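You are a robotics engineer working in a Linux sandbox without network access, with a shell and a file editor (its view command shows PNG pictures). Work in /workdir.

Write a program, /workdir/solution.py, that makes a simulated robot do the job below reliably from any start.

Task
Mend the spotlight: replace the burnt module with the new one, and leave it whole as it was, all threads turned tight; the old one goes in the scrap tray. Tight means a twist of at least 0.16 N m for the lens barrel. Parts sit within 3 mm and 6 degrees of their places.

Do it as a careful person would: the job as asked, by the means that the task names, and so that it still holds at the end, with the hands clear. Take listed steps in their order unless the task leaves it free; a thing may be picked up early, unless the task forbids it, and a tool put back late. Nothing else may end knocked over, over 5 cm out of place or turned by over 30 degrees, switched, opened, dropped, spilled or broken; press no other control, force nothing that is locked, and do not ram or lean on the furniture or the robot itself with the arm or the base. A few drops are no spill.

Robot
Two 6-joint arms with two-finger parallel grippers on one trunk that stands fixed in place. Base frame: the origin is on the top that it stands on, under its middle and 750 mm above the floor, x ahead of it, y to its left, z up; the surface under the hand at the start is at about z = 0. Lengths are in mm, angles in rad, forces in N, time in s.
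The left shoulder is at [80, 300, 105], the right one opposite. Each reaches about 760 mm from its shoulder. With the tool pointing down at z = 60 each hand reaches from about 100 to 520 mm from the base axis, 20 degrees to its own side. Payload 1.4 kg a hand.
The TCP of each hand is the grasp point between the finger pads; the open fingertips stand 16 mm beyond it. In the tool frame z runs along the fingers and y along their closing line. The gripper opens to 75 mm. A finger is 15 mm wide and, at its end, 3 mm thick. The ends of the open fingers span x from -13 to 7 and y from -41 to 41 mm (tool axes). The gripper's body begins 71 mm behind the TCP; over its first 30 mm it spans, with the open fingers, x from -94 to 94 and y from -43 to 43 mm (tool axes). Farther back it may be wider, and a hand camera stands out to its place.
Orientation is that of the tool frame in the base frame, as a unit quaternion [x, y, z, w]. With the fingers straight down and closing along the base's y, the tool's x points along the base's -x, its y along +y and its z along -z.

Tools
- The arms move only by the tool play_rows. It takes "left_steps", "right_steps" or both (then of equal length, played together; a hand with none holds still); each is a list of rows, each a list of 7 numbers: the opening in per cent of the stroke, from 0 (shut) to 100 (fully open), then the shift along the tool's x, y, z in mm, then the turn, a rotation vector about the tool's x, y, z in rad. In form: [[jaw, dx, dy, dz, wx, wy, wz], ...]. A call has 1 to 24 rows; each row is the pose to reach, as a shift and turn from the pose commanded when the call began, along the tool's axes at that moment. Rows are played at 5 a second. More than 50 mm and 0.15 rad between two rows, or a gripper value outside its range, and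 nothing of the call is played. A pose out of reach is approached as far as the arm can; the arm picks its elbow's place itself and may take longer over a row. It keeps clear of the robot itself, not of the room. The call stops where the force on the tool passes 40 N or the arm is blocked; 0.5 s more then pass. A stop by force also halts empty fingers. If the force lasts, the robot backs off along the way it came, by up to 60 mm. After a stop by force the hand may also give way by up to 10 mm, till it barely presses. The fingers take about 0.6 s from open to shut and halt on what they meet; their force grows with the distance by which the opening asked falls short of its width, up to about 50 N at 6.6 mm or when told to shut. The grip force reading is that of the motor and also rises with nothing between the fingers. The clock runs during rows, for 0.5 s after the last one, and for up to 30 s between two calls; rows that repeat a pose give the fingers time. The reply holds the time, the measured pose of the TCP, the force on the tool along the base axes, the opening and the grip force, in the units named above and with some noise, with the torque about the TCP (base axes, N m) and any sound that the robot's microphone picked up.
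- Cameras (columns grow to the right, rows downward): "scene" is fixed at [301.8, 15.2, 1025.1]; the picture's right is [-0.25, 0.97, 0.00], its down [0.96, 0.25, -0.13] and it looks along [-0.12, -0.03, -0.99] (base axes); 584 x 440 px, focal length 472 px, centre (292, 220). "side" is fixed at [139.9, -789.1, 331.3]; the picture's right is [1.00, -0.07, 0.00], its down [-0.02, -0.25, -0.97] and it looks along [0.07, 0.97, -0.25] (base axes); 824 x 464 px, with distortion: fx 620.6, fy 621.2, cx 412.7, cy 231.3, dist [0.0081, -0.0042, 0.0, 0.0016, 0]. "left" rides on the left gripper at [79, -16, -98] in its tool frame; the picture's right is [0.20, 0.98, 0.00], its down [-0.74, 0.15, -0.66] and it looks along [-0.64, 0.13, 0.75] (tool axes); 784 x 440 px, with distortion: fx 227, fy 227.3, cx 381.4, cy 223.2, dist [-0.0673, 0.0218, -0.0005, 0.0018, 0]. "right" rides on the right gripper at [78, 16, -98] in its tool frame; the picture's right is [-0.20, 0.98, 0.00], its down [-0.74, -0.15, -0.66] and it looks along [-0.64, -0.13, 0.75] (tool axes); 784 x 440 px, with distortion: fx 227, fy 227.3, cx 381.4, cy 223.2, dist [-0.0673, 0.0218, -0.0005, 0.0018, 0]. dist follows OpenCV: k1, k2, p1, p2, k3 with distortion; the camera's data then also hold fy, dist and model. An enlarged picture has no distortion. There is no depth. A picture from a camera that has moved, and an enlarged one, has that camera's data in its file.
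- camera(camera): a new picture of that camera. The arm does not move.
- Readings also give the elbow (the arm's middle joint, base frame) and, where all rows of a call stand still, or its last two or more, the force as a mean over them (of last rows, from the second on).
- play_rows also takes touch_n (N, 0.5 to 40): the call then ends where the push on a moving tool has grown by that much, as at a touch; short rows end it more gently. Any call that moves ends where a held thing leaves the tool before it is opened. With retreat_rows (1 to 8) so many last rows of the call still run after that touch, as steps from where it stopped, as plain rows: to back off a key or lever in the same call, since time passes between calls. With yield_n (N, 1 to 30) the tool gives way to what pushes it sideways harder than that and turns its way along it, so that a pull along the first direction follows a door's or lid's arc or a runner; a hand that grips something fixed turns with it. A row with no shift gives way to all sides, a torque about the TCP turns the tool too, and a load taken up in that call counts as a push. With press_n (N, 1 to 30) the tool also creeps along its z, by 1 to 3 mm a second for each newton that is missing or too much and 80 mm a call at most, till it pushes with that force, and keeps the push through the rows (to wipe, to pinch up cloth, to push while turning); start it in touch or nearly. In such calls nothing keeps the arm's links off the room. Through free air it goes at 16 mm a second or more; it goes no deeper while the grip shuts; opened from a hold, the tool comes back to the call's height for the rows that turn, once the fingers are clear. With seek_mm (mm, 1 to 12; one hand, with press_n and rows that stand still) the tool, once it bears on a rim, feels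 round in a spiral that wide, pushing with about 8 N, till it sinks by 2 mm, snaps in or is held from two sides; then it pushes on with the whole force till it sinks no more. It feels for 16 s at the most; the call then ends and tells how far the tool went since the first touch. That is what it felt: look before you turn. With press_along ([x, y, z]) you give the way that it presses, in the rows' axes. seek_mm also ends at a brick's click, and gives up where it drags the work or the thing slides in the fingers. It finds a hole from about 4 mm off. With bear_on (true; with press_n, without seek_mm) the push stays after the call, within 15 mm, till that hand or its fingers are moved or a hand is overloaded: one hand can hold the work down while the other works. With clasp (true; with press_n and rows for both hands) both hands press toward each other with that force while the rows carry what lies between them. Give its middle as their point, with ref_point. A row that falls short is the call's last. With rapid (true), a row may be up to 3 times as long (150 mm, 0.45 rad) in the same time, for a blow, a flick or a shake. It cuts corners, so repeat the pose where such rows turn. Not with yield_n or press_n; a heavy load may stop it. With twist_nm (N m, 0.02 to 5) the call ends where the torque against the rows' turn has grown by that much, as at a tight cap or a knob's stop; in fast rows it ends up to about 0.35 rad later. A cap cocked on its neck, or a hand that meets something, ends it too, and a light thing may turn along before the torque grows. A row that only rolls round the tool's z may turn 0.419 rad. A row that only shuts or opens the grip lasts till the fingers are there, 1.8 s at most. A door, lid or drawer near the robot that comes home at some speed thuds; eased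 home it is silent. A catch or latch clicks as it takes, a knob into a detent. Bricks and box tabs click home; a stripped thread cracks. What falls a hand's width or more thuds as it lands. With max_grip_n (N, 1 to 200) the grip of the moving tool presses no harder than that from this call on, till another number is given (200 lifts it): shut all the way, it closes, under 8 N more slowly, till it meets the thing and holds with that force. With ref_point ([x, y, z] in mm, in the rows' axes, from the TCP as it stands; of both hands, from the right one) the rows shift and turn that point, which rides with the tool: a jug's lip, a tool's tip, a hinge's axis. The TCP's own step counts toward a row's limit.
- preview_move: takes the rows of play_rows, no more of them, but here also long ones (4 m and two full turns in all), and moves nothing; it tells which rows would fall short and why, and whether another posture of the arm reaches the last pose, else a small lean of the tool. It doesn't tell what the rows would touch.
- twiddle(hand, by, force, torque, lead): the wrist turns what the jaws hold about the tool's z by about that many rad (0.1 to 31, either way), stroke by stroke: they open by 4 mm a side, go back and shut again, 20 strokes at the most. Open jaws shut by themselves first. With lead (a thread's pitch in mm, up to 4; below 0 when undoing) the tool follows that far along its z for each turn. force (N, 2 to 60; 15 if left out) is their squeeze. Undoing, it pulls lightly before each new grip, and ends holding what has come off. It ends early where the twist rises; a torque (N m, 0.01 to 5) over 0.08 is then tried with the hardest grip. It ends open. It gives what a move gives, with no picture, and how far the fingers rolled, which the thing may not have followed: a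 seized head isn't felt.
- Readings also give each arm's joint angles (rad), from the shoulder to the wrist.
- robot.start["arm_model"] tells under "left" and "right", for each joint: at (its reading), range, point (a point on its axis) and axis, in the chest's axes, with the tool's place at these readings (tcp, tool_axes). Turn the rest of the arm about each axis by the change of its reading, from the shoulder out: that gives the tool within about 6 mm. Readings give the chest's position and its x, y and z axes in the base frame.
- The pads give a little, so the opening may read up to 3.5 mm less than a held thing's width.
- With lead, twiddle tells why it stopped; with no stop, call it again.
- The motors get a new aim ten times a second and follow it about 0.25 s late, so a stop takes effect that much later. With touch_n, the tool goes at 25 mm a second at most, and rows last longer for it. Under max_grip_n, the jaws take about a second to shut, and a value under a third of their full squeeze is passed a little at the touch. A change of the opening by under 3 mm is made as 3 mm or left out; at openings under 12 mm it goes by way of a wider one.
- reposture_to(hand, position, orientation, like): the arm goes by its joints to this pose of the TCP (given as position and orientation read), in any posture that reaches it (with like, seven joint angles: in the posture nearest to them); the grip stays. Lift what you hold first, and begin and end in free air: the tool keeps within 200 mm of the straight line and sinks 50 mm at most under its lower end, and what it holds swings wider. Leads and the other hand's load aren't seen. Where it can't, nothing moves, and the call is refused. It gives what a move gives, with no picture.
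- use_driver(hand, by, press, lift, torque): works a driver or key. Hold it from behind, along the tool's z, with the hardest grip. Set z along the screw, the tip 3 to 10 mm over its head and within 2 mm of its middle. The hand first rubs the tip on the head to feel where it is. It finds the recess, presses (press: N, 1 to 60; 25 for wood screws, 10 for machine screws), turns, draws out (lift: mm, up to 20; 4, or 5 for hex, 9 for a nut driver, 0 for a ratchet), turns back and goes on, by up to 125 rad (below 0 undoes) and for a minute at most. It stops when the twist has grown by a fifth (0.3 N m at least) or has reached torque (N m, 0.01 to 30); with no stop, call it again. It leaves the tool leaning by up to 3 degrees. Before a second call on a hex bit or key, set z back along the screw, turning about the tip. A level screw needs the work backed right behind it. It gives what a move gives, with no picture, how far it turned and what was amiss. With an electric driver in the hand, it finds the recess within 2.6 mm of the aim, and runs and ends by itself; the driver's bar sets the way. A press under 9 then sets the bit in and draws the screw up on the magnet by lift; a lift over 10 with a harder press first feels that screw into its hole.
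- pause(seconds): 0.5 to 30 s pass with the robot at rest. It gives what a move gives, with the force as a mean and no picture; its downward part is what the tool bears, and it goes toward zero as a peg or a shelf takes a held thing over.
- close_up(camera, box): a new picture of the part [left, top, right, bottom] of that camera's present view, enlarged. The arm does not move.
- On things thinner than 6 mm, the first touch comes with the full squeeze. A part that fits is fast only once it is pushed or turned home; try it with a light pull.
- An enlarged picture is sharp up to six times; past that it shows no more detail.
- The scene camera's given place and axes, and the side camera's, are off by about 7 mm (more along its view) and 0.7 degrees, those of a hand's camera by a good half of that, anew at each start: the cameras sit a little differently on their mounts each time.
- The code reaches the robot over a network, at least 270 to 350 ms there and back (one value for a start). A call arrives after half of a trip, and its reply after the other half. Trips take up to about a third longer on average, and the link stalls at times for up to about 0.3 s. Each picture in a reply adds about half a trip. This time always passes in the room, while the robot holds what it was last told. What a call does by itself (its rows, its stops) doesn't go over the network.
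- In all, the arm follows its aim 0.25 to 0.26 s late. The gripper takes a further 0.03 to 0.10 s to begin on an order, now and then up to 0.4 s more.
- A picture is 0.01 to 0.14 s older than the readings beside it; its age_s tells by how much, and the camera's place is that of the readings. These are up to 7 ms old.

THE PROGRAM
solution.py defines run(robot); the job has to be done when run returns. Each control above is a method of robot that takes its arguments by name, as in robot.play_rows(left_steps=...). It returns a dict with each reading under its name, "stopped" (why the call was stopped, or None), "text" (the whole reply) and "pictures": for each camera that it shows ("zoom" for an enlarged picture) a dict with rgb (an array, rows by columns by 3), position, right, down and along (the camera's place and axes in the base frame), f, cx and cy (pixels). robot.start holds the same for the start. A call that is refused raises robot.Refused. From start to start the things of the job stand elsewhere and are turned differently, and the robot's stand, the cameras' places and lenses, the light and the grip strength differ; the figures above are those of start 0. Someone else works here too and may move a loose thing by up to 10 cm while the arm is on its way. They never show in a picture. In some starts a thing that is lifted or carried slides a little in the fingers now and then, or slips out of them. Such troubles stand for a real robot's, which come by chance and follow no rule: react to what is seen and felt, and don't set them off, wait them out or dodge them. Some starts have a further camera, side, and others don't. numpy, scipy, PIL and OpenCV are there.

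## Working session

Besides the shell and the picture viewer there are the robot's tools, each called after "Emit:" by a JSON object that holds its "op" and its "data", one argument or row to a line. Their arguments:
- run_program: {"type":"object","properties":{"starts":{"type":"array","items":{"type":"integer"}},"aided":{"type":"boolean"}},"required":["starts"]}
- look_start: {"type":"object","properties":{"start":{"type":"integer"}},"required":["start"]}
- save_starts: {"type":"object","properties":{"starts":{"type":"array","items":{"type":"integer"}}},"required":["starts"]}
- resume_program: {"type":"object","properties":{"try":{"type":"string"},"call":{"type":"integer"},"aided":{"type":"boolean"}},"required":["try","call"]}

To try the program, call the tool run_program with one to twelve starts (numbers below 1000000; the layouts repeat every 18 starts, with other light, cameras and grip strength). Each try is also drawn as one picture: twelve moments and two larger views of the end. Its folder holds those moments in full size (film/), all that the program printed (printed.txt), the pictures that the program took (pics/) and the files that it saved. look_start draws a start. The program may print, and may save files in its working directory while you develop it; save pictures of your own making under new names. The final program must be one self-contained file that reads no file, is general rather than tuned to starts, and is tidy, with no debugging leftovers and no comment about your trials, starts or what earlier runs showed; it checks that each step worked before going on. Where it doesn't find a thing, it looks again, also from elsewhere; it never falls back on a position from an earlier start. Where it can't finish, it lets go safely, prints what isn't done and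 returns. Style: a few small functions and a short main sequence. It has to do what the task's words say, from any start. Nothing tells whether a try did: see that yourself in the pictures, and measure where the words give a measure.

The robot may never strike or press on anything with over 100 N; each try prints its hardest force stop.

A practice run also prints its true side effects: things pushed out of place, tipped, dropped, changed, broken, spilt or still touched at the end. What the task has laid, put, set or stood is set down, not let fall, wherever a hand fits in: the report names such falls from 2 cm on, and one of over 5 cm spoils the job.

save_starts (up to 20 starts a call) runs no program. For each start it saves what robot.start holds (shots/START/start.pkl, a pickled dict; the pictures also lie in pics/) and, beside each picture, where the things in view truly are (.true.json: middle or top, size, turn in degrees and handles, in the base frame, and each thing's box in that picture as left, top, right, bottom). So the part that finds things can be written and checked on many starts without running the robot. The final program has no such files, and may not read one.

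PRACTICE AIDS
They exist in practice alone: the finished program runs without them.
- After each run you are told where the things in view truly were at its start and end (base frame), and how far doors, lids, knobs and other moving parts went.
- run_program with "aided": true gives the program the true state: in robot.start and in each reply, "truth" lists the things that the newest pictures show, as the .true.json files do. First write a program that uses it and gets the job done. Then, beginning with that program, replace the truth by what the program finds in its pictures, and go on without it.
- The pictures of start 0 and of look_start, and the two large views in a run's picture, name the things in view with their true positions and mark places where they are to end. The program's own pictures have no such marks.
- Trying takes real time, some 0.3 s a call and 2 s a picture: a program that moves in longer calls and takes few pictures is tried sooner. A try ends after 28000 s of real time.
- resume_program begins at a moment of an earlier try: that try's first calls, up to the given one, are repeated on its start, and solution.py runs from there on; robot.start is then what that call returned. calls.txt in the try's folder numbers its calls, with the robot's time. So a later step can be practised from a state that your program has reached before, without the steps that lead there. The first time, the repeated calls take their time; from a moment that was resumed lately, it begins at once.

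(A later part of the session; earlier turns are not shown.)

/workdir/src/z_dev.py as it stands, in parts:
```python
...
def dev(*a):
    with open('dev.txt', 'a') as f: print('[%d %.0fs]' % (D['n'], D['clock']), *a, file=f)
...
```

```bash
cd /workdir && cat > tr.sh <<'E'
#!/bin/bash
# tr.sh RUN_startS K before after
f=/workdir/runs/$1/dev.txt; n=$(grep -n 'TROUBLE' $f | sed -n "${2:-1}p" | cut -d: -f1); sed -n "$((n-${3:-12})),$((n+${4:-3}))p" $f | cut -c1-${5:-190}
E
chmod +x tr.sh; ./tr.sh 031_start132 1 7 14; echo; ./tr.sh 031_start130 1 30 2; echo; ./tr.sh 031_start135 1 8 2
```

```text
[28 213s]    play r 3  p [ 265.7 -102.1  106.7] lag [-1.2  1.3  0. ] [0.3 0.  0.8] F [-1.0, -0.3, -0.8] Mz -0.01 open 61.6
[28 214s]    play r 2  p [ 266.3 -102.6  106.6] lag [-1.2  1.2  0.1] [0.1 0.  0.5] F [-0.6, -0.3, 1.2] Mz -0.01 open 61.6
[28 216s]    play r 2 {'max_grip_n': 8} p [ 266.5 -102.8  106.4] lag [-1.4  1.4  0.3] [0.3 0.1 0.3] F [1.1, 0.6, 0.3] Mz -0.01 open 38.5
[28 218s]    play r 5  p [ 266.6 -104.2  133.5] lag [0.2 1.6 6.1] [ 0.6 -0.3  0.1] F [-0.5, -0.2, -1.4] Mz 0.02 open 38.5
[29 218s] fix 0.93 [-1.3  1.4  0.5] [ 0.  -0.1  0.1]
[29 218s] see reflector cup 0.98 [ 0.9 -0.7 -0. ] [ 0.1 -0.2  0. ] at [ -1.1  -1.3 112.6] [-0.1 -0.2  0. ] TRUE [263.0, -80.0] yaw -86.0 tilt 0 z 112.0
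[29 221s]    play r 16  p [ 303.9 -243.1  135.9] lag [   4.  -100.   -69.6] [  0.5   0.6 -23.8] F [0.7, 0.0, 1.6] Mz 0.01 open 26.6 stopped in row 8 (right hand): the held thing left the too
[29 221s] TROUBLE the part slipped from the right hand
[29 224s]    play r 2  p [ 303.8 -243.2  135.9] lag [0.1 0.1 0. ] [0. 0. 0.] F [-0.7, 0.4, 0.5] Mz -0.01 open 16.1
[29 228s]    play r 16  p [ 259.3 -466.9  159.4] lag [-0.2 -0.7  0.4] [0.7 0.  0.1] F [-1.0, 1.4, -0.1] Mz -0.01 open 16.1
[29 228s] find body 0.9087583 [ 268. -100.]
[29 228s] find tray 56.0 [256.96 119.84   0.  ]
[29 228s] find new module 1.304907 [ 300. -218.    0.] [173.9  169.83 142.66] next 0.5633229
[29 228s] find lens barrel 1.6652282 [ 406. -270.    0.] [91.94 97.74 96.57] next 0.7881366
[29 228s] find reflector cup 1.21353 [ 272. -198.    0.] [105.59 109.43 110.89] next 0.5129978
[29 231s]    play r 2  p [ 268.9 -448.1  158.1] lag [-0.3 -0.6  0.4] [ 0.5 -0.   0. ] F [-0.8, 1.1, -1.4] Mz -0.01 open 61.6
[29 236s]    play r 19  p [ 269.4 -198.7   89.3] lag [ 0.3 -0.4 -1.7] [-0.2 -0.3  0.5] F [0.3, 0.5, -0.3] Mz 0.0 open 61.6
[30 236s] see reflector cup 0.44 [ 23.6   3.5 -21.8] [ 1.7  1.8 -0.5]  TRUE [271.0, -180.0] yaw 106.0 tilt 151 z -3.0
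[30 238s]    play r 2  p [ 269.3 -198.7   89.2] lag [ 0.4 -0.4 -1.6] [-0.2 -0.5  0.4] F [0.8, -0.4, -0.7] Mz -0.02 open 61.6
[30 242s]    play r 17  p [ 261.4 -102.1  141.6] lag [4.1 2.2 1.1] [ 0.1 -0.5 -0.3] F [-1.4, -0.3, -0.3] Mz 0.0 open 61.6
[31 242s] fix 0.89 [  0.8 -18.8   2.1] [-1.5 -1.1  2. ]
[32 242s] fix 0.92 [ 0.  0. -0.] [-0. -0.  0.]

[38 262s]    miss [ 0.9 -0.2 -7.6] [-0.6  0.1  0.9]
[38 268s]    play r 24 {'touch_n': 5} p [241.8 195.3  34.7] lag [ -1.3  -6.3 -41. ] [-2.7  0.8  0.5] F [-1.0, -0.3, 1.1] Mz 0.02 open 37.3 stopped in row 19 (right hand): the force on the to
[39 268s] see burnt module 0.99 [-0. -0.  0.] [-0.5  0.2 -0.1]  TRUE [261.0, 208.0] yaw -27.0 tilt 1 z 4.0
[39 270s]    play r 5  p [241.  191.7  53.4] lag [ 0.8  3.4 12. ] [ 1.3 -0.4 -0. ] F [-0.4, -0.5, -0.2] Mz -0.01 open 37.3
[40 270s] see burnt module 0.97 [ 0.  0. -0.] [ 0. -0. -0.]  TRUE [260.0, 205.0] yaw -27.0 tilt 1 z 22.0
[40 270s]    miss [-0.6 -3.5 12. ] [-0.9  0.2  1. ]
[40 275s]    play r 23 {'touch_n': 5} p [244.1 198.9  34.4] lag [ -2.3  -3.5 -33.2] [-1.1  0.4  0.1] F [0.4, -1.1, 1.7] Mz 0.01 open 37.3 stopped in row 16 (right hand): the force on the too
[41 275s] see burnt module 0.99 [-0.1 -0.2  0. ] [-1.1  0.5  0. ]  TRUE [263.0, 212.0] yaw -27.0 tilt 1 z 4.0
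[41 277s]    play r 5  p [243.3 195.3  54. ] lag [ 0.8  3.4 11.5] [ 1.4 -0.5 -0.1] F [-0.1, 1.1, -1.3] Mz 0.03 open 37.3
[42 277s] see burnt module 0.98 [ 0.1  0.1 -0. ] [ 0.  -0.  -0.1]  TRUE [262.0, 208.0] yaw -27.0 tilt 1 z 22.0
[42 277s]    miss [-3.  -7.3 11.4] [-0.8  0.1  1.2]
[42 282s]    play r 23 {'touch_n': 5} p [246.1 203.2  34.7] lag [ -2.   -4.2 -34.1] [-1.4  0.5  0.1] F [0.2, 0.2, 0.1] Mz 0.01 open 37.3 stopped in row 16 (right hand): the force on the tool
[43 282s] see burnt module 0.98 [-0.1 -0.1  0. ] [-0.6  0.3  0.1]  TRUE [265.0, 217.0] yaw -27.0 tilt 1 z 4.0
[43 284s]    play r 5  p [244.8 200.4  54.1] lag [ 1.3  2.6 11.2] [ 1.5 -0.4 -0. ] F [0.7, -0.7, -0.8] Mz -0.02 open 37.3
[44 284s] see burnt module 0.98 [ 0. -0.  0.] [-0.  -0.  -0.1]  TRUE [264.0, 214.0] yaw -27.0 tilt 1 z 23.0
[44 284s]    miss [ -4.6 -12.8  11.1] [-1.5  0.3  1.3]
[44 288s]    play r 13  p [242.  191.3  66.3] lag [-0.4 -0.8 10.2] [ 1.  -0.4  0.7] F [0.4, 1.6, 0.1] Mz -0.01 open 37.3
[45 288s] see burnt module 0.94 [-0.  0. -0.] [0.  0.  0.1]  TRUE [260.0, 205.0] yaw -27.0 tilt 1 z 35.0
[45 288s]    miss [-1.7 -3.4 -1. ] [-0.5  0.   0.6]
[45 294s]    play r 24 {'touch_n': 5} p [243.3 196.6  34.5] lag [ -1.6  -5.8 -29.4] [-1.3  0.6  0.4] F [-0.7, -1.4, 0.0] Mz -0.02 open 37.3 stopped in row 20 (right hand): the force on the t
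[46 294s] see burnt module 0.99 [-0. -0.  0.] [-0.4  0.2  0.1]  TRUE [262.0, 210.0] yaw -26.0 tilt 1 z 4.0
[46 296s]    play r 5  p [242.1 193.1  51.2] lag [ 1.2  3.3 14.1] [ 1.5 -0.5 -0. ] F [0.2, -0.4, -1.6] Mz 0.01 open 37.3
[47 296s] see burnt module 0.97 [ 0.  0. -0.] [-0.  -0.  -0.1]  TRUE [261.0, 206.0] yaw -26.0 tilt 1 z 20.0
[47 296s]    miss [-1.9 -5.5 14. ] [-0.9  0.2  0.3]
[47 300s]    play r 12  p [240.1 188.1  63.4] lag [ 1.4  3.  16.1] [ 1.7 -0.6  0.2] F [0.1, -0.2, -1.6] Mz -0.02 open 37.3
[48 300s] see burnt module 0.94 [-0. -0.  0.] [-0.  0. -0.]  TRUE [259.0, 201.0] yaw -26.0 tilt 2 z 32.0
[48 300s]    miss [ 0.2 -0.   1.9] [ 0.1 -0.1  0.2]
[48 306s]    play r 24 {'touch_n': 5} p [244.2 196.9  34.6] lag [ -2.6  -5.4 -26.6] [-1.9  0.9  0.2] F [0.0, 1.1, -0.9] Mz 0.01 open 37.3 stopped in row 22 (right hand): the force on the too
[49 306s] see burnt module 0.99 [-0.1 -0.1  0. ] [-1.1  0.4 -0. ]  TRUE [263.0, 211.0] yaw -26.0 tilt 1 z 4.0
[49 308s]    play r 5  p [243.2 192.3  51.4] lag [ 0.9  4.4 13.8] [ 1.9 -0.8  0.1] F [0.4, 1.6, -0.4] Mz -0.03 open 37.3
[49 308s] TROUBLE the burnt module does not come to rest at its place
[49 314s]    play r 15  p [198.7 -56.8  72.1] lag [ 1.6 -0.2 -6.7] [ 0.5 -0.4 -0.4] F [-0.7, -0.4, 0.3] Mz 0.0 open 37.3
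[50 314s] see burnt module 0.97 [ 0.1  0.1 -0.1] [-0.  0. -0.]  TRUE [214.0, -41.0] yaw -36.0 tilt 2 z 49.0

[58 370s]    play l 2  p [173.7  96.   14.3] lag [-1.6 -6.2  2.2] [-0.8 -0.4  0.2] F [-0.7, -0.2, -0.1] Mz 0.01 open 61.9
[58 371s]    play l 2  p [174.3  96.   14.5] lag [-1.4 -3.1  0.9] [-0.4 -0.2 -0. ] F [-0.8, 0.0, -0.5] Mz -0.03 open 61.9
[58 374s]    play l 2 {'max_grip_n': 8} p [173.8  95.5  14.3] lag [-0.9 -2.6  1.1] [-0.4 -0.5 -0. ] F [0.4, 0.5, 0.3] Mz 0.02 open 39.5
[58 376s]    play l 4  p [174.9  98.4  34.5] lag [-1.1 -2.9  6.1] [-0.8 -0.3 -0.3] F [0.1, 0.7, -1.1] Mz 0.0 open 39.5
[59 376s] see reflector cup 1.00 [1.4 0.1 1.4] [ 1.4 -2.6 -0.2]  TRUE [172.0, 80.0] yaw -67.0 tilt 3 z 19.0
[60 376s] upturned 0.3617947
[60 380s]    play l 15  p [ 185.  -101.4  127.9] lag [-0.1  0.9 -5.8] [ 0.5 -0.2 -0.4] F [-0.6, -0.2, 0.8] Mz 0.02 open 39.5
[61 380s] fix 0.34 [-3.6 -6.8  7.8] [-4.7  0.4 -1.9]
[61 380s] TROUBLE the spotlight is not where it was
[61 387s]    play l 12  p [311.6   3.8  69. ] lag [-2.  -1.  -4.9] [ 0.5  0.2 -0.4] F [0.0, 0.3, 0.2] Mz 0.0 open 39.5
[62 387s] see reflector cup 0.97 [ 0.1 -0.1 -0.1] [-0. -0.  0.]  TRUE [312.0, -12.0] yaw -53.0 tilt 5 z 55.0
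```

```bash
cd /workdir; ls; wc -l src/*.py; cat src/a_geom.py src/b_edges.py
```

```text
__pycache__
build.sh
e10.py
e11.py
e12.py
e13.py
e14.py
e15.py
e5.py
e6.py
e7.py
e8.py
e9.py
ed.py
geo.py
kin.py
lib1.py
models.py
mont.py
old
pics
rep.sh
res.sh
runs
s1.py
s10.py
s11.py
s12.py
s13.py
s14.py
s15.py
s16.py
s17.py
s18.py
s19.py
s2.py
s3.py
s4.py
s5.py
s6.py
s7.py
s8.py
s9.py
shots
solution.py
src
start0
t8.py
tools.py
tr.sh
trk.py
v
x1.py
x2.py
x3.py
x3a.py
   75 src/a_geom.py
  239 src/b_edges.py
  201 src/c_arm.py
  284 src/d_bench.py
  428 src/e_job.py
   53 src/z_dev.py
 1280 total
"""Mend the spotlight: swap its burnt module for the new one and close it tight again.

The scene camera gives rough places. Exact places come from the hand cameras, by fitting each
thing's edges to an enlarged picture; the same fits correct the arms' own pose readings.
Lengths are in mm, angles in rad, forces in N. A pose is a 4 x 4 matrix.
"""
from contextlib import suppress
from operator import itemgetter

import cv2
import numpy as np
from numpy.linalg import inv, norm
from scipy.signal import fftconvolve
from scipy.spatial.transform import Rotation

UP = np.array([0.0, 0.0, 1.0])
FLIP = np.diag([-1.0, 1.0, -1.0])    # the tool's axes with the fingers straight down
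PLATE_TOP = 26.0                     # of the spotlight's square foot
NECK_TOP, PIN_TOP = 74.0, 81.0       # heights on its body
THREAD_TOP = 68.0                    # where the barrel rests before its thread takes
PIN_OFFSET = 14.5                    # the pins and the modules' holes, from the axis
PITCH = 2.0                          # of the barrel's thread
TIGHT = 0.35                         # N m as read: the 0.16 asked for, and ample for joint friction
FINGER_REACH = 17.5                  # how far a leaning fingertip hangs below the TCP


class Trouble(Exception):
    """A step did not work."""


# ---------------------------------------------------------------- poses

def pose(rotation=np.eye(3), position=(0, 0, 0)):
    return np.vstack([np.c_[rotation, np.asarray(position, float)], [0, 0, 0, 1]])


def rot(vector):
    return Rotation.from_rotvec(vector).as_matrix()


def upright(position, yaw=0.0):
    return pose(rot(yaw * UP), position)


def yaw_of(T):
    return np.arctan2(-T[0, 1], T[1, 1])


def at_height(T, z):
    return pose(T[:3, :3], [T[0, 3], T[1, 3], z])


def apply(T, points):
    return np.asarray(points, float) @ T[:3, :3].T + T[:3, 3]


def gap(A, B):
    """The shift and the turn, along the base axes, that take pose B to pose A."""
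    return np.r_[A[:3, 3] - B[:3, 3], Rotation.from_matrix(A[:3, :3] @ B[:3, :3].T).as_rotvec()]


def nudge(T, change):
    return pose(rot(change[3:]) @ T[:3, :3], T[:3, 3] + change[:3])


def wrap(angle, period=2 * np.pi):
    return (angle + period / 2) % period - period / 2


def hand_pose(point, heading, lean):
    """The tool with a point between its fingertips; they lean toward the heading."""
    facing = rot(heading * UP)
    return pose(facing @ rot([0, -lean, 0]) @ FLIP, point - 2.5 * facing[:, 0])


# ---------------------------------------------------------------- what the things look like
# A shape lists the edges seen from an eye, in the thing's own frame. Each row holds a point, the
# tangent, the outward direction and the colour step from outside to inside (zeros: any step).

BRIGHT = np.full(3, 1 / 3)
DARK, ANY = -BRIGHT, np.zeros(3)
NOT_GREEN, YELLOW = np.array([1.0, -1, 0]), np.array([0.4, 0.1, -0.5])


def edge(points, *directions):
    return np.hstack([points] + [np.broadcast_to(d, points.shape) for d in directions])


def rim(radius, z, step=ANY, n=60, x=0.0):
    angle = np.linspace(0, 2 * np.pi, n, endpoint=False)
    out = np.c_[np.cos(angle), np.sin(angle), 0 * angle]
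    return edge(out * radius + [x, 0, z], np.cross(UP, out), out, step)


def near(edges, eye, least=0.1):
    """Those edges that face the eye."""
    sight = eye - edges[:, :3]
    return edges[(sight * edges[:, 6:9]).sum(1) > least * norm(sight[:, :2], axis=1)]


def far(edges, eye):
    return edges[((eye - edges[:, :3]) * edges[:, 6:9]).sum(1) < 0]


def flanks(eye, radius, low, high, step=ANY, n=8, x=0.0):
    """The two outlines of an upright cylinder."""
    middle = np.arctan2(eye[1], eye[0] - x)
    half = np.arccos(min(1, radius / np.hypot(eye[0] - x, eye[1])))
    outs = [rot((middle + side * half) * UP)[:, 0] for side in (-1, 1)]
    line = np.linspace([x, 0, low], [x, 0, high], n)
    return np.vstack([edge(line + radius * out, UP, out, step) for out in outs])


def hidden(points, eye, radius, low, high):
    """Which points an upright cylinder at the origin hides from the eye."""
    sight = eye - points
    ends = (np.array([[low], [high]]) - points[:, 2]) / (sight[:, 2] + 1e-9)
    first, last = np.maximum(ends.min(0), 0), np.minimum(ends.max(0), 1)
    nearest = -(points[:, :2] * sight[:, :2]).sum(1) / ((sight[:, :2] ** 2).sum(1) + 1e-9)
    passing = points[:, :2] + np.clip(nearest, first, last)[:, None] * sight[:, :2]
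    return (first < last) & (norm(passing, axis=1) < radius)


def past(edges, eye, *cylinder):
    return edges[~hidden(edges[:, :3], eye, *cylinder)]


def plate_shape(eye):
    """The far sides of the foot plate, whose upper edges are rounded."""
    edges = []
    for quarter in range(4):
        out, along = rot(quarter * np.pi / 2 * UP)[:, :2].T
        centre = 60.5 * out + 21.3 * UP
        normal = np.cross(eye - centre, along)
        normal *= np.sign(normal @ out) / norm(normal)
        if eye @ out < 65:
            line = np.linspace(-56 * along, 56 * along, 25)
            edges.append(edge(centre + 4.5 * normal + line, along, normal, NOT_GREEN))
    return past(np.vstack(edges), eye, 40, 22, 63)


def body_shape(eye):
    flange = [far(rim(37.6, 61.9, BRIGHT, 96), eye), near(rim(37.85, 61.5, ANY, 96), eye, 0.2),
              near(rim(37.85, 57, ANY, 96), eye, 0.3)]
    neck = [near(rim(21, NECK_TOP), eye, 0), near(rim(21.95, NECK_TOP - 1), eye, 0)]
    return np.vstack([past(np.vstack([plate_shape(eye)] + flange), eye, 23, 63, 75)] + neck)


def pins_shape(eye):
    return np.vstack([flanks(eye, 1.6, NECK_TOP + 1, PIN_TOP - 2, YELLOW, 8, x)
                      for x in (-PIN_OFFSET, PIN_OFFSET)])


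def holes_shape(eye):
    holes = [rim(2.1, 11, DARK, 16, x) for x in (-PIN_OFFSET, PIN_OFFSET)]
    return past(np.vstack(holes), eye, 10.6, 11.2, 17.5)


def module_shape(eye, top, diode):
    return np.vstack([near(rim(19, 0), eye), flanks(eye, 19, 2, 9, ANY, 6),
                      past(rim(19, 11, top), eye, 10.6, 11.2, 17.5), holes_shape(eye),
                      near(rim(10, 16, ANY, 40), eye, 0), rim(7.45, 17, diode, 40)])


def new_shape(eye):
    return module_shape(eye, BRIGHT, YELLOW)


def burnt_shape(eye):
    return module_shape(eye, ANY, ANY)


def cup_shape(eye):
    ends = [rim(20, z, BRIGHT) if shown else near(rim(20, z), eye)
            for z, shown in ((0, eye[2] < 0), (22.2, eye[2] > 22.2))]
    return np.vstack(ends + [flanks(eye, 20, 2, 20)])


def barrel_shape(eye):
    wall = [near(rim(27, 0, DARK), eye), flanks(eye, 27, 4, 23, DARK), flanks(eye, 27.5, 33, 50, DARK)]
    lip = [near(rim(26.55, 58.1, BRIGHT), eye), far(rim(26.55, 58.1), eye),
           near(rim(22.6, 58.1, BRIGHT), eye, 0.4), far(rim(22.6, 58.1, DARK), eye)]
    return np.vstack(wall + lip + [near(rim(21.7, 55.2, BRIGHT), -eye, 0.5)])


def fingers_shape(opening):
    lines = [([7, 0, 16], [-3.55, 0, 16], [0, -1, 0]), ([-3.55, 0, 16], [-17.2, 0, 0], [0, -1, 0]),
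             ([7, 0, 16], [7.8, 3, 16], UP), ([7.85, 2.8, 15], [7.8, 6.4, -5], [0, 1, 0])]
    one = np.vstack([edge(np.linspace(a, b, 14)[2:-2] + [0, opening / 2, 0],
                          np.subtract(b, a) / norm(np.subtract(b, a)), out, DARK)
                     for a, b, out in lines])
    return np.vstack([one, one * np.r_[np.tile([1, -1, 1], 3), 1, 1, 1]])


# ---------------------------------------------------------------- fitting a shape to a picture

WIDTHS = (16, 10, 6, 4, 3, 2, 2)    # pixels within which a fit seeks its edges, round by round


class Shot:
    """A picture without distortion. Poses that are fitted to it are in its camera's frame."""

    def __init__(self, picture):
        self.image = cv2.GaussianBlur(picture["rgb"].astype(np.float32), (0, 0), 0.8)
        self.size = np.array(self.image.shape[1::-1])
        self.f, self.centre = picture["f"], np.array([picture["cx"], picture["cy"]]) - 0.5
        axes = np.array([picture["right"], picture["down"], picture["along"]]).T
        self.pose = pose(Rotation.from_matrix(axes).as_matrix(), picture["position"])
        self.rgb = picture["rgb"]  #DEV

    def pixels(self, points):
        return points[..., :2] / points[..., 2:] * self.f + self.centre

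    def sample(self, pixels, blur=0):
        image = cv2.GaussianBlur(self.image, (0, 0), blur) if blur else self.image
        return cv2.remap(image, pixels.astype(np.float32), None, cv2.INTER_LINEAR,
                         borderMode=cv2.BORDER_REPLICATE)

    def outline(self, T, shape, screens):
        """The shape's edges that show past the screens, with their pixels and normals."""
        edges = shape(inv(T)[:3, 3])
        points = apply(T, edges[:, :3])
        pixels = self.pixels(points)
        shown = (points[:, 2] > 20) & ((pixels > 3) & (pixels < self.size - 4)).all(1)
        for place, *cylinder in screens:
            shown &= ~hidden(apply(inv(place), points), inv(place)[:3, 3], *cylinder)
        edges, pixels = edges[shown], pixels[shown]
        along, out = (self.pixels(apply(T, edges[:, :3] + 0.1 * edges[:, k:k + 3])) - pixels
                      for k in (3, 6))
        normals = along[:, ::-1] * [1, -1] / (norm(along, axis=1)[:, None] + 1e-9)
        return edges, pixels, normals * np.sign((out * normals).sum(1))[:, None]

    def steps(self, edges, pixels, normals, width):
        """How far along each normal the likeliest colour step lies, and how clear it is."""
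        offsets = np.arange(-width - 1.5, width + 1.6, 0.5)
        line = pixels[:, None] + offsets[:, None] * normals[:, None]
        profile = sum(self.sample(line + k * normals[:, None, ::-1] * [1, -1])
                      for k in (-1.5, 0, 1.5)) / 3
        step = contrast(profile[:, :-4] - profile[:, 4:], edges[:, None, 9:])
        before, here, after, offsets = step[:, :-2], step[:, 1:-1], step[:, 2:], offsets[3:-3]
        peak = (here >= before) & (here > after) & (here > 3)
        score = peak * np.sqrt(np.clip(here, 0, 40)) * np.exp(-0.7 * (offsets / width) ** 2)
        best = np.arange(len(edges)), score.argmax(1)
        fraction = 0.25 * (before - after) / np.minimum(before - 2 * here + after, -1e-6)
        return (offsets + fraction * peak)[best], (peak * np.minimum(here / 12, 1))[best]

    def guesses(self, T, shape, span, screens=()):
        """T swung about the camera, by up to span rad, to the places where its edges match best."""
        edges, pixels, normals = self.outline(T, shape, screens)
        if len(edges) < 10:
            return
        stride = max(2.0, span * self.f / 20)
        shifts = stride * np.mgrid[-20:21, -20:21].reshape(2, -1).T
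        inner, outer, left, right = (
            self.sample(pixels + shifts[:, None] + stride * way, 0.6 * stride)
            for way in (-normals, normals, normals[:, ::-1] * [1, -1], normals[:, ::-1] * [-1, 1]))
        score = contrast(inner - outer, edges[:, 9:]) - contrast(left - right, ANY)
        score = np.clip(score, 0, 15).mean(1)
        for _ in range(3):
            shift = shifts[score.argmax()]
            score[norm(shifts - shift, axis=1) < 3.5 * stride] = 0
            old, new = (np.r_[(pixels.mean(0) + s - self.centre) / self.f, 1] for s in (0, shift))
            yield pose(rot(np.cross(old / norm(old), new / norm(new)))) @ T

    def find(self, T, shape, span, screens):
        """The best fit within span rad of T, or somewhat nearer or farther."""
        best = self.fit(T, shape, screens)
        for scale in (1, 0.95, 1.05, 0.89, 1.12):
            for reach, widths in ((span, WIDTHS), (0.02, WIDTHS[2:])):
                if best[1] > 0.82:
                    return best
                start = T if widths is WIDTHS else best[0]
                guesses = self.guesses(pose(start[:3, :3], scale * start[:3, 3]), shape, reach, screens)
                fits = [self.fit(guess, shape, screens, widths) for guess in guesses]
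                best = max([best] + fits, key=itemgetter(1))
        return best

    def spin(self, T, shape, angles):
        """Turn T about its axis by that angle at which small marks stand out most."""
        def match(T):
            edges = shape(inv(T)[:3, 3])
            inner, outer = (self.sample(self.pixels(apply(T, edges[:, :3] + k * edges[:, 6:9]))[None])
                            for k in (-1.0, 1.0))
            return contrast(inner - outer, edges[:, 9:]).mean()
        return max((T @ upright(0 * UP, angle) for angle in angles), key=match)

    def fit(self, T, shape, screens=(), widths=WIDTHS, sway=0.1):
        """Draw T onto the picture's edges; also give the share of its edges that were met."""
        first, stiffness = T, 1 / np.repeat([15.0, sway], 3) ** 2
        for width in widths:
            edges, pixels, normals = self.outline(T, shape, screens)
            if len(edges) < 10:
                return first, 0.0
            offsets, clear = self.steps(edges, pixels, normals, width)
            found, scale = pixels + offsets[:, None] * normals, max(0.6, width / 4)
            for _ in range(4):
                points = apply(T, edges[:, :3])
                miss = ((found - self.pixels(points)) * normals).sum(1)
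                slope = np.c_[normals, -(normals * points[:, :2]).sum(1) / points[:, 2]]
                slope = slope * self.f / points[:, 2:] @ T[:3, :3]
                J = np.c_[slope, np.cross(edges[:, :3], slope)]
                weight = clear / (2 * scale * (1 + (miss / scale) ** 2)) ** 2
                change = np.linalg.solve(
                    J.T @ (J * weight[:, None]) + np.diag(stiffness),
                    J.T @ (weight * miss) + stiffness * gap(inv(T) @ first, pose()))
                T = T @ nudge(pose(), change)
        dev_fit(self, T, found - normals * miss[:, None], (clear > 0.3) & (abs(miss) < 1.2))  #DEV
        return T, np.sum((clear > 0.3) & (abs(miss) < 1.2)) / max(len(edges), 60)


def contrast(difference, step):
    return np.where(step.any(-1), (difference * step).sum(-1), norm(difference, axis=-1) / 1.7)
```

```bash
cd /workdir; cat src/c_arm.py
```

```text
# ---------------------------------------------------------------- the arms

class Arm:
    """One arm with its hand camera. Its soft joints make the pose reading inexact, so a Kalman
    filter keeps six joint offsets and a local pose offset, taught by what the camera sees."""

    JOINTS = [0, 1, 3, 4, 5, 6]

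    def __init__(self, robot, side):
        self.robot, self.side = robot, side
        model, chest = robot.start["arm_model"][side], robot.start["chest position"]
        self.zero, self.limits, self.axes, points = (
            np.array(model[key])[self.JOINTS] for key in ("at", "range", "axis", "point"))
        self.points = points + chest
        self.tool = pose(Rotation.from_matrix(np.array(model["tool_axes"]).T).as_matrix(),
                         np.add(model["tcp"], chest))
        upper, fore = np.diff(self.points[1:4], axis=0)
        straight = self.zero[2] - np.arccos(upper @ fore / norm(upper) / norm(fore))
        self.limits[2, 0] = straight + 0.35
        self.note(robot.start)
        self.command, self.jaw, self.calibrated = self.reading, 100.0, False
        self.lens = robot.start["pictures"][side]
        self.mount = inv(self.reading) @ Shot(self.lens).pose
        self.forget()

    def note(self, reply):
        get = lambda name: reply[f"{self.side}_{name}"]
        self.reading = pose(Rotation.from_quat(get("orientation")).as_matrix(), get("position"))
        self.angles = np.array(get("joint angles"))[self.JOINTS]
        self.opening, self.twist = get("opening"), get("moment")[2]
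        self.reply, self.force = reply, get("force")  #DEV

    def forward(self, angles):
        """The tool's pose and its Jacobian."""
        T, points, axes = pose(), [], []
        for axis, point, R in zip(self.axes, self.points, rot(self.axes * (angles - self.zero)[:, None])):
            points.append(apply(T, point))
            axes.append(T[:3, :3] @ axis)
            T = T @ pose(R, point - R @ point)
        T = T @ self.tool
        return T, np.c_[np.cross(axes, T[:3, 3] - points), axes].T

    def solve(self, goal):
        """Joint angles that reach the goal, or None."""
        angles, scale = self.zero.copy(), np.repeat([1 / 300, 1], 3)
        angles[0] = self.bearing(goal)
        for _ in range(16):
            T, J = self.forward(angles)
            miss, J = gap(goal, T) * scale, J * scale[:, None]
            if abs(miss).max() < 1e-3:
                return angles
            change = np.linalg.solve(J.T @ J + 1e-4 * np.eye(6), J.T @ miss)
            angles += change * min(1, 0.5 / abs(change).max())
        return None

    def margin(self, goal):
        """How far the joints stay from their limits, and the camera from the shoulder."""
        angles = self.solve(goal)
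        if angles is None:
            return -1.0
        room = (norm(apply(goal, self.mount[:3, 3]) - self.points[1]) - 85) / 100
        return min(room, *(angles - self.limits[:, 0]), *(self.limits[:, 1] - angles))

    def bearing(self, T):
        return np.arctan2(T[1, 3] - self.points[0, 1], T[0, 3] - self.points[0, 0])

    def polar(self, T):
        """Bearing, radius and height from the arm's foot; heading from the bearing, dip, roll."""
        bearing = self.bearing(T)
        angles = Rotation.from_matrix(rot(-bearing * UP) @ T[:3, :3] @ FLIP).as_euler("ZYX")
        return np.r_[bearing, norm(T[:2, 3] - self.points[0, :2]), T[2, 3], angles]

    def from_polar(self, values):
        bearing, radius, z, *angles = values
        return (upright(self.points[0] * [1, 1, 0], bearing)
                @ pose(Rotation.from_euler("ZYX", angles).as_matrix() @ FLIP, [radius, 0, z]))

    def forget(self):
        self.offsets, self.taught_at = np.zeros(12), self.angles
        self.doubt = np.diag(np.r_[np.full(6, 0.02), 15, 15, 3, 0.01, 0.01, 0.03] ** 2)

    def effect(self, angles):
        return np.c_[self.forward(angles)[1], np.eye(6)]

    def where(self):
        return nudge(self.reading, self.effect(self.angles) @ self.offsets)

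    def aim(self, goal):
        """The reading at which the tool is truly at the goal."""
        angles = self.solve(goal)
        return nudge(goal, -self.effect(self.angles if angles is None else angles) @ self.offsets)

    def learn(self, true_pose):
        moved = min(1, 2 * norm(self.angles - self.taught_at)) + 0.05
        self.doubt[6:, 6:] += np.diag(np.repeat([2, 0.006], 3) ** 2) * moved
        H, noise = self.effect(self.angles), np.diag(np.repeat([0.1, 0.003], 3) ** 2)
        gain = self.doubt @ H.T @ inv(H @ self.doubt @ H.T + noise)
        self.offsets = self.offsets + gain @ gap(true_pose, self.where())
        self.doubt, self.taught_at = self.doubt - gain @ H @ self.doubt, self.angles

    def play(self, commands, **options):
        """Run through commanded poses; with options for it, tell whether the move ended early."""
        for k in range(0, len(commands), 24):
            batch = commands[k:k + 24]
            rows = [[self.jaw, *gap(inv(self.command) @ T, pose()).tolist()] for T in batch]
            reply = self.robot.play_rows(**{f"{self.side}_steps": rows}, **options)
            self.note(reply)
            dev_play(self, batch, options)  #DEV
            self.command = self.reading
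            if "left the tool" in reply["text"]:
                raise Trouble(f"the part slipped from the {self.side} hand")
            if reply["stopped"] or "out of reach" in reply["text"]:
                if options:
                    return True
                raise Trouble(f"the {self.side} arm did not get where it was sent")
            self.command = batch[-1]
        return False

    def line(self, start, end, step=35):
        a, b = self.polar(start), self.polar(end)
        way, spin = norm((b - a)[:3] * [max(a[1], b[1]), 1, 1]), abs(b - a)[[0, 3, 4, 5]].sum()
        count = int(max(way / step, spin / 0.12)) + 1
        return [self.from_polar(values) for values in np.linspace(a, b, count + 1)[1:]]

    def shift(self, change, step=15, **options):
        """Move the command by a change, so that the joints keep the lag that they have."""
        end = nudge(self.command, np.pad(change, (0, 6 - len(change))))
        return self.play(self.line(self.command, end, step) + [end], **options)

    def creep(self, goal, across, up):
        """Close in on a pose by slow steps: the joints stick, and then slip by a few mm."""
        for gain in [1] + [0.7] * 11:
            miss = gap(goal, self.where())
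            if norm(miss[:2]) < across and abs(miss[2]) < up and norm(miss[3:]) < 0.02:
                return
            self.shift(gain * miss, 1.5)
            if self.command[2, 3] < self.reading[2, 3] - 14:
                raise Trouble(f"something is in the way of the {self.side} hand")

    def travel(self, goal, height):
        """Rise, swing round at the nearer radius, clear of what stands farther out, and sink."""
        a, b = self.polar(self.where()), self.polar(goal)
        stops = np.array([a, a, b, b])
        stops[:, 2] = np.maximum(height, stops[:, 2] * [1, 0, 0, 1])
        stops[1:3, 1] = np.clip(stops[1:3, 1], 230, max(230, min(a[1], b[1])))
        if norm(goal[:2, 3] - self.where()[:2, 3]) < 60:
            stops = stops[[0, 3]]
        commands = [self.command]
        for stop in stops:    # the fingers lean out farther where the joints need it
            ways = [self.aim(self.from_polar(stop - [0, 0, 0, 0, lean, 0])) for lean in (0, 0.12, 0.25)]
            commands += self.line(commands[-1], max(ways, key=lambda T: min(self.margin(T), 0.05)))
        commands += self.line(commands[-1], self.aim(goal))
        self.play(commands[1:] + commands[-1:])

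    def open(self, width=75):
        self.jaw = min(100.0, width / 0.75)
        self.play([self.command] * 2)

    def shut(self, force):
        self.jaw = 0.0
        self.play([self.command] * 2, max_grip_n=force)

    def holds(self, part):
        return abs(self.opening + 1 - 2 * part.radius) < 3.5

    def picture(self, points, border=10):
        """An enlarged picture of the given points."""
        camera = self.where() @ self.mount
        seen = apply(inv(camera), points)
        pixels = seen[:, :2] / np.maximum(seen[:, 2:], 20) * self.lens["f"]
        pixels += [self.lens["cx"], self.lens["cy"]]
        size = np.array(self.lens["rgb"].shape[1::-1])
        low = np.clip(pixels.min(0) - border, 0, size - 40)
        box = np.r_[low, np.clip(pixels.max(0) + border, low + 40, size)].astype(int).tolist()
        reply = self.robot.close_up(camera=self.side, box=box)
        shot = Shot(reply["pictures"]["zoom"])
        shot.pose = camera
        dev_shot(self, shot, reply)  #DEV
        return shot

    def finger_screens(self):
        """Cylinders round the fingers, in the camera's frame."""
        return [(inv(self.mount) @ upright([x, side * (self.opening / 2 + y), 0]), radius, -70, top)
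                for side in (-1, 1) for x, y, radius, top in ((2, 3, 7, 17), (-4, 10, 15, 0))]

    def calibrate(self):
        """Find where the camera really sits, from the open fingers in its picture."""
        edges = fingers_shape(self.opening)
        shot, fits = self.picture(apply(self.where(), edges[:, :3]), 22), []
        for depth in range(-15, 16, 5):
            T = upright(depth * UP) @ inv(self.mount)
            T = pose(T[:3, :3], next(shot.guesses(T, lambda eye: edges, 0.1), T)[:3, 3])
            fits.append(shot.fit(T, lambda eye: edges, sway=0.007))
        T, share = max(fits, key=itemgetter(1))
        dev_draw(T)  #DEV
        dev('mount', self.side, inv(T)[:3, 3], [round(f[1], 2) for f in fits])  #DEV
        self.calibrated = share > 0.7
        if self.calibrated:
            self.mount = inv(T)
```

```bash
cd /workdir; cat src/d_bench.py
```

```text
# ---------------------------------------------------------------- the table from above

CELL = 2.0
GRID = np.mgrid[0:640:CELL, -480:480:CELL, 0:1].reshape(3, 320, 480).transpose(1, 2, 0)
TABLE = np.array([78.0, 113.0, 98.0])


def top_view(shot, z):
    """The picture laid onto a level grid, with its colours matched to the table's."""
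    points = apply(inv(shot.pose), GRID + z * UP)
    pixels = shot.pixels(points)
    view = shot.sample(pixels) + 1
    view[(points[..., 2] < 20) | ((pixels < 0) | (pixels > shot.size)).any(-1)] = 0
    green = (view[..., 1] > 1.15 * view[..., 0]) & (view[..., 1] > view[..., 2])
    return view * TABLE / np.median(view[green], axis=0) if green.any() else view


def is_green(view):
    return (view[..., 1] > 1.22 * view[..., 0]) & (view[..., 1] > view[..., 2])


def is_table(view):
    """Green, and about as bright as the table round it: the shiny cup mirrors the colour."""
    level = np.where(is_green(view), view[..., 1], TABLE[1]).clip(1, 255).astype(np.uint8)
    return is_green(view) & (abs(np.log(level / cv2.medianBlur(level, 41))) < 0.3)


def is_tray(view, redness=1.45):
    return (view[..., 0] > redness * view[..., 1]) & (view[..., 2] > 0.75 * view[..., 1])


def distance_to(T):
    return norm(GRID[..., :2] - T[:2, 3], axis=-1)


def square_reach(points, T):
    """How far points lie from the middle of a square at pose T, measured along its sides."""
    return abs(apply(inv(T), points)[..., :2]).max(-1)


def cell_of(T):
    return tuple(np.clip((T[:2, 3] - GRID[0, 0, :2]) // CELL, 0, [319, 479]).astype(int))


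def best_place(score):
    return GRID[np.unravel_index(score.argmax(), score.shape)]


def room_in(mask):
    return CELL * cv2.distanceTransform(np.pad(mask, 1).astype(np.uint8), cv2.DIST_L2, 5)[1:-1, 1:-1]


def filled(mask, cells):
    return cv2.morphologyEx(mask.astype(np.uint8), cv2.MORPH_CLOSE, np.ones((cells, cells))) > 0


def mean_over(image, mask):
    return cv2.filter2D(image.astype(np.float32), -1, (mask / mask.sum()).astype(np.float32))


def roundness(view, radius):
    """How fully a circle of this radius, drawn about each cell, runs along edges."""
    slopes = ((np.gradient(view, axis=0) + 1j * np.gradient(view, axis=1)) ** 2).mean(-1)
    way = (GRID[:41, :41] - GRID[20, 20] + 1e-3) @ [1, -1j, 0]
    ring = (abs(abs(way) - radius) < 2) * (way / abs(way)) ** 2
    return fftconvolve(slopes / (abs(slopes) + 9), ring / abs(ring).sum(), "same").real


def find_body(shot):
    """The spotlight's foot: a dark square with bare table all round."""
    view, patch, found = top_view(shot, 15), GRID[:111, :111] - GRID[55, 55], []
    bare = is_green(view)
    dark = ~bare & ~is_tray(view) & (view.max(-1) < 110) & (view[..., 2] < 1.5 * view[..., 0])
    for yaw in np.radians(np.arange(0, 90, 3)):
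        reach = square_reach(patch, upright(0 * UP, yaw))
        score = (mean_over(dark, (reach > 48) & (reach < 66))
                 * mean_over(bare, (reach > 66) & (reach < 78)))
        found.append((score.max(), upright(best_place(score), yaw)))
    score, T = max(found, key=itemgetter(0))
    dev('find body', score, T[:2, 3])  #DEV
    return T if score > 0.5 else None


def find_tray(shot):
    """The middle of the red tray's floor, whatever lies in it."""
    room = room_in(filled(is_tray(top_view(shot, 24)), 25))
    dev('find tray', room.max(), GRID[room > room.max() - 5].mean(0))  #DEV
    return upright(GRID[room > room.max() - 5].mean(0) + 4 * UP) if room.max() > 40 else None


def find_part(shot, part, taken):
    """A patch of the part's colour and size, at both foot and top, with a round rim."""
    foot, top = (top_view(shot, share * part.height) for share in (0.1, 0.9))
    solid = [filled(~is_table(view) & ~is_tray(view, 1.8), 3) for view in (foot, top)]
    solid = solid[0] & solid[1] & ~taken
    reach = norm(GRID[:61, :61] - GRID[30, 30], axis=-1) - part.radius
    score = mean_over(solid, reach < 0) - mean_over(solid, (reach > 7) & (reach < 17))
    tint = np.log((mean_over(top, reach < -3) + 10) / np.add(part.colour, 10))
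    score += roundness(top, part.radius) - 0.2 * abs(tint.mean(-1)) - 4 * tint.std(-1)
    if part.pose is not None:
        score -= np.clip(distance_to(part.pose) - 120, 0, 200) / 1000
    dev('find', part.name, score.max(), best_place(score), mean_over(top, reach < -3)[np.unravel_index(score.argmax(), score.shape)], 'next', score[distance_to(upright(best_place(score))) > 40].max())  #DEV
    return upright(best_place(score)) if score.max() > 1.0 else None


# ---------------------------------------------------------------- the things, and ways to get at them

HEADINGS = np.radians(np.arange(-90, 91, 15))
LEANS = np.radians([20, 30, 10])
FINGER_BALLS = [(0, 31, 6, 10), (0, 38, 6, 10), (0, 45, -40, 15), (-45, 40, -35, 13), (-90, 42, -50, 12)]
HAND_BALLS = np.array([(x, side * y, z, radius) for side in (-1, 1)
                       for x, y, z, radius in FINGER_BALLS + [(0, 40, -90, 30)]]
                      + [(45, 0, -95, 25), (80, 0, -95, 28), (0, 0, -160, 38), (-70, 0, -165, 35)])


class Thing:
    """Its pose is that of the middle of its foot; its seat is that height on the spotlight."""

    def __init__(self, name, shape, radius, height, seat=0.0, grip_z=0.0, grip_n=0, colour=None):
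        self.name, self.shape, self.radius, self.height = name, shape, radius, height
        self.seat, self.grip_z, self.grip_n, self.colour = seat, grip_z, grip_n, colour
        self.hull = np.vstack([rim(radius, z, n=16)[:, :3] for z in (0, height)])
        self.pose = None


class Bench:
    """A part is in the stack on the spotlight, lies loose, or is held by the arm in use. One that
    has slipped counts as the top of the stack until it is found."""

    def __init__(self, robot):
        self.robot, self.arms = robot, [Arm(robot, "right"), Arm(robot, "left")]
        self.body = Thing("spotlight", body_shape, 38, 62)
        self.tray = Thing("scrap tray", None, 80, 24)
        self.barrel = Thing("lens barrel", barrel_shape, 27, 58.1, 62, 38, 25, (61, 64, 63))
        self.cup = Thing("reflector cup", cup_shape, 20, 22.2, 85, 22, 8, (57, 68, 63))
        self.burnt = Thing("burnt module", burnt_shape, 19, 17, 74, 21, 20, (77, 57, 40))
        self.new = Thing("new module", new_shape, 19, 17, 74, 21, 20, (192, 187, 155))
        self.stack, self.loose = [self.burnt, self.cup, self.barrel], [self.new]
        self.arm = self.held = self.grasp = self.lost_at = None
        self.scene = self.taken = self.bare = self.in_tray = self.clutter = None
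        self.setbacks, self.chance = 0, np.random.default_rng(0)

    def top(self):
        """The height of the spotlight as it stands now."""
        return max([PIN_TOP] + [part.seat + part.height for part in self.stack])

    def clear_height(self, part=None):
        """At this height the hand passes over the spotlight, however far a held part slides down."""
        others = [other.seat + other.height for other in self.stack if other is not part]
        hanging = part.height + 6 if part else 0
        return max(max([PIN_TOP] + others) + hanging, self.top() + 15) + FINGER_REACH

    def rest(self, arm, swing=0.7):
        """Take an arm out to its side, where it hides nothing."""
        goal = arm.from_polar([swing * np.sign(arm.points[0, 1]), 260, 160, 0, -0.05, 0])
        if norm(goal[:3, 3] - arm.where()[:3, 3]) > 40:
            arm.travel(goal, self.clear_height(self.held))

    def sightings(self, finder, *arguments):
        """Where a thing shows in the scene camera's picture, and then in one from each empty hand."""
        yield finder(self.scene, *arguments)
        for arm, other in (self.arms, self.arms[::-1]):
            if not (self.held and arm is self.arm):
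                self.rest(other)
                inward = -np.sign(arm.points[0, 1])
                arm.travel(arm.from_polar([0.3 * inward, 240, 180, 0.4 * inward, -0.2, 0]), 180)
                shot = arm.picture(GRID[::40, ::40].reshape(-1, 3))
                self.rest(arm)
                yield finder(shot, *arguments)

    def locate(self, thing, finder, *arguments):
        for place in self.sightings(finder, *arguments):
            if place is not None:
                return place
        raise Trouble(f"the {thing.name} is not in sight")

    def survey(self):
        """Find all the things anew."""
        for arm in self.arms:
            self.rest(arm)
        box = [0, 0, *self.robot.start["pictures"]["scene"]["rgb"].shape[1::-1]]
        reply = self.robot.close_up(camera="scene", box=box)
        self.scene = Shot(reply["pictures"]["zoom"])
        dev_survey(self, reply)  #DEV
        body, old = self.locate(self.body, find_body), self.body.pose
        if old is None or norm(gap(body, old)[:2]) > 6 or abs(wrap(gap(body, old)[5], np.pi / 2)) > 0.1:
            self.body.pose = body
        self.tray.pose = self.locate(self.tray, find_tray)
        self.taken, eye = square_reach(GRID, body) < 74, self.scene.pose[:3, 3]
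        for arm in self.arms:
            sight = apply(arm.where(), arm.mount[:3, 3]) - eye
            self.taken |= distance_to(upright(eye - sight * eye[2] / sight[2])) < 45
        for part in sorted(self.loose, key=lambda part: part is self.cup):
            part.pose = self.locate(part, find_part, part, self.taken)
            self.taken |= distance_to(part.pose) < part.radius + 0.3 * part.height + 4
        for part in self.stack:
            part.pose = at_height(self.body.pose, part.seat)
        self.map_table()

    def map_table(self):
        """Note where the table is bare, where the tray is, and where unknown things stand."""
        view = top_view(self.scene, 15)
        dev_image('survey', view)  #DEV
        self.bare = is_table(view)
        self.in_tray = filled(is_tray(view), 25) & (distance_to(self.tray.pose) < 110)
        wall = self.in_tray & (room_in(self.in_tray) < 5)
        self.tray.hull = GRID[wall][::5] + 28 * UP - self.tray.pose[:3, 3]
        other = ~is_green(view) & ~self.taken & (room_in(~self.in_tray) > 8)
        for arm in self.arms:
            other &= distance_to(upright(arm.points[0])) > 110
        self.clutter = GRID[::4, ::4][(room_in(other) > 4)[::4, ::4]] + 300 * UP

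    def on_body(self, place):
        return norm(place[:2, 3] - self.body.pose[:2, 3]) < 30

    def obstacles(self, place):
        """The upper outlines of all that stands on the table, but for what is at the place."""
        plate = GRID[:66:5, :66:5].reshape(-1, 3) - GRID[0, 0] + [-65, -65, PLATE_TOP]
        others = [thing for thing in [self.body, self.tray] + self.stack + self.loose
                  if norm(thing.pose[:2, 3] - place[:2]) > 30]
        clutter = self.clutter[norm(self.clutter[:, :2] - place[:2], axis=1) > 55]
        return np.vstack([clutter, apply(self.body.pose, plate)]
                         + [apply(thing.pose, thing.hull) for thing in others])

    def ease(self, arm, point, heading, lean, height):
        """From 1 down to -1: how well the hand can be at the point, and come there from a height."""
        goal, tops = hand_pose(point, heading, lean), self.obstacles(point)
        away = apply(goal, HAND_BALLS[:, :3])[:, None] - tops
        room = (np.maximum(norm(away[..., :2], axis=-1), away[..., 2]) - HAND_BALLS[:, 3:]).min()
        swing = abs(wrap(heading - arm.bearing(goal)))
        if room < 0 or swing > 1.65:
            return -1.0
        reach = min(arm.margin(goal) / 0.3, arm.margin(at_height(goal, height)) / 0.15)
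        return max(-1, min(1, room / 15, reach) * (1 - 0.1 * swing))

    def best_heading(self, arm, point, lean, height, headings=None):
        if headings is None:
            headings = arm.bearing(upright(point)) + HEADINGS
        return max((self.ease(arm, point, heading, lean, height), heading) for heading in headings)

    def lookout(self, point):
        """The arm, heading and lean for a look with the hand at a point."""
        ways = {arm: self.best_heading(arm, point, LEANS[0], self.clear_height()) for arm in self.arms}
        arm = max(ways, key=lambda arm: ways[arm][0] * (1 + 0.5 * (arm is self.arm)))
        if ways[arm][0] <= 0:
            raise Trouble("no hand can get there for a look")
        return arm, ways[arm][1], LEANS[0]

    def plan(self, part, target=None, keyed=False):
        """The arm, heading and lean that suit both taking the part and putting it at the target.
        After a setback chance has a say, so that the same way is not tried over and over."""
        height, source, plans = self.clear_height(part), part.pose[:3, 3] + part.grip_z * UP, []
        for arm in self.arms:
            for cost, lean in zip((0, 0.2, 0.25), LEANS):
                cost += 0.1 * (arm is not self.arm) + norm(source - arm.points[0]) / 1000
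                put = 1.0
                if target is not None:
                    point = target[:3, 3] + part.grip_z * UP
                    put = self.best_heading(arm, point, lean, height)[0]
                for heading in arm.bearing(part.pose) + HEADINGS:
                    take = self.ease(arm, source, heading, lean, height)
                    if take <= 0:
                        continue
                    if keyed:
                        turned = heading + yaw_of(target) - yaw_of(part.pose)
                        put = self.best_heading(arm, point, lean, height, (turned, turned + np.pi))[0]
                    luck = 0.1 * self.setbacks * self.chance.random()
                    plans.append((min(take, put if put > 0 else -1) - cost + luck, arm, heading, lean))
        if not plans:
            raise Trouble(f"no hand can get at the {part.name}")
        dev('plan', part.name, [(round(p[0], 2), p[1].side, round(np.degrees(p[2])), round(np.degrees(p[3]))) for p in sorted(plans, key=lambda p: -p[0])[:3]])  #DEV
        return max(plans, key=itemgetter(0))[1:]

    def free_spot(self, arms):
        """A place on the bare table, well clear of everything and easy for the arms."""
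        free = self.bare.copy()
        for part in self.loose:
            free &= distance_to(part.pose) > part.radius + 10
        stretch = np.max([abs(distance_to(upright(arm.points[0])) - 320) for arm in arms], axis=0)
        score = np.minimum(room_in(free), 85) - 0.5 * np.maximum(stretch - 70, 0)
        score -= 0.08 * distance_to(self.body.pose) + 100 * (GRID[..., 0] < 170)
        return upright(best_place(score))
```

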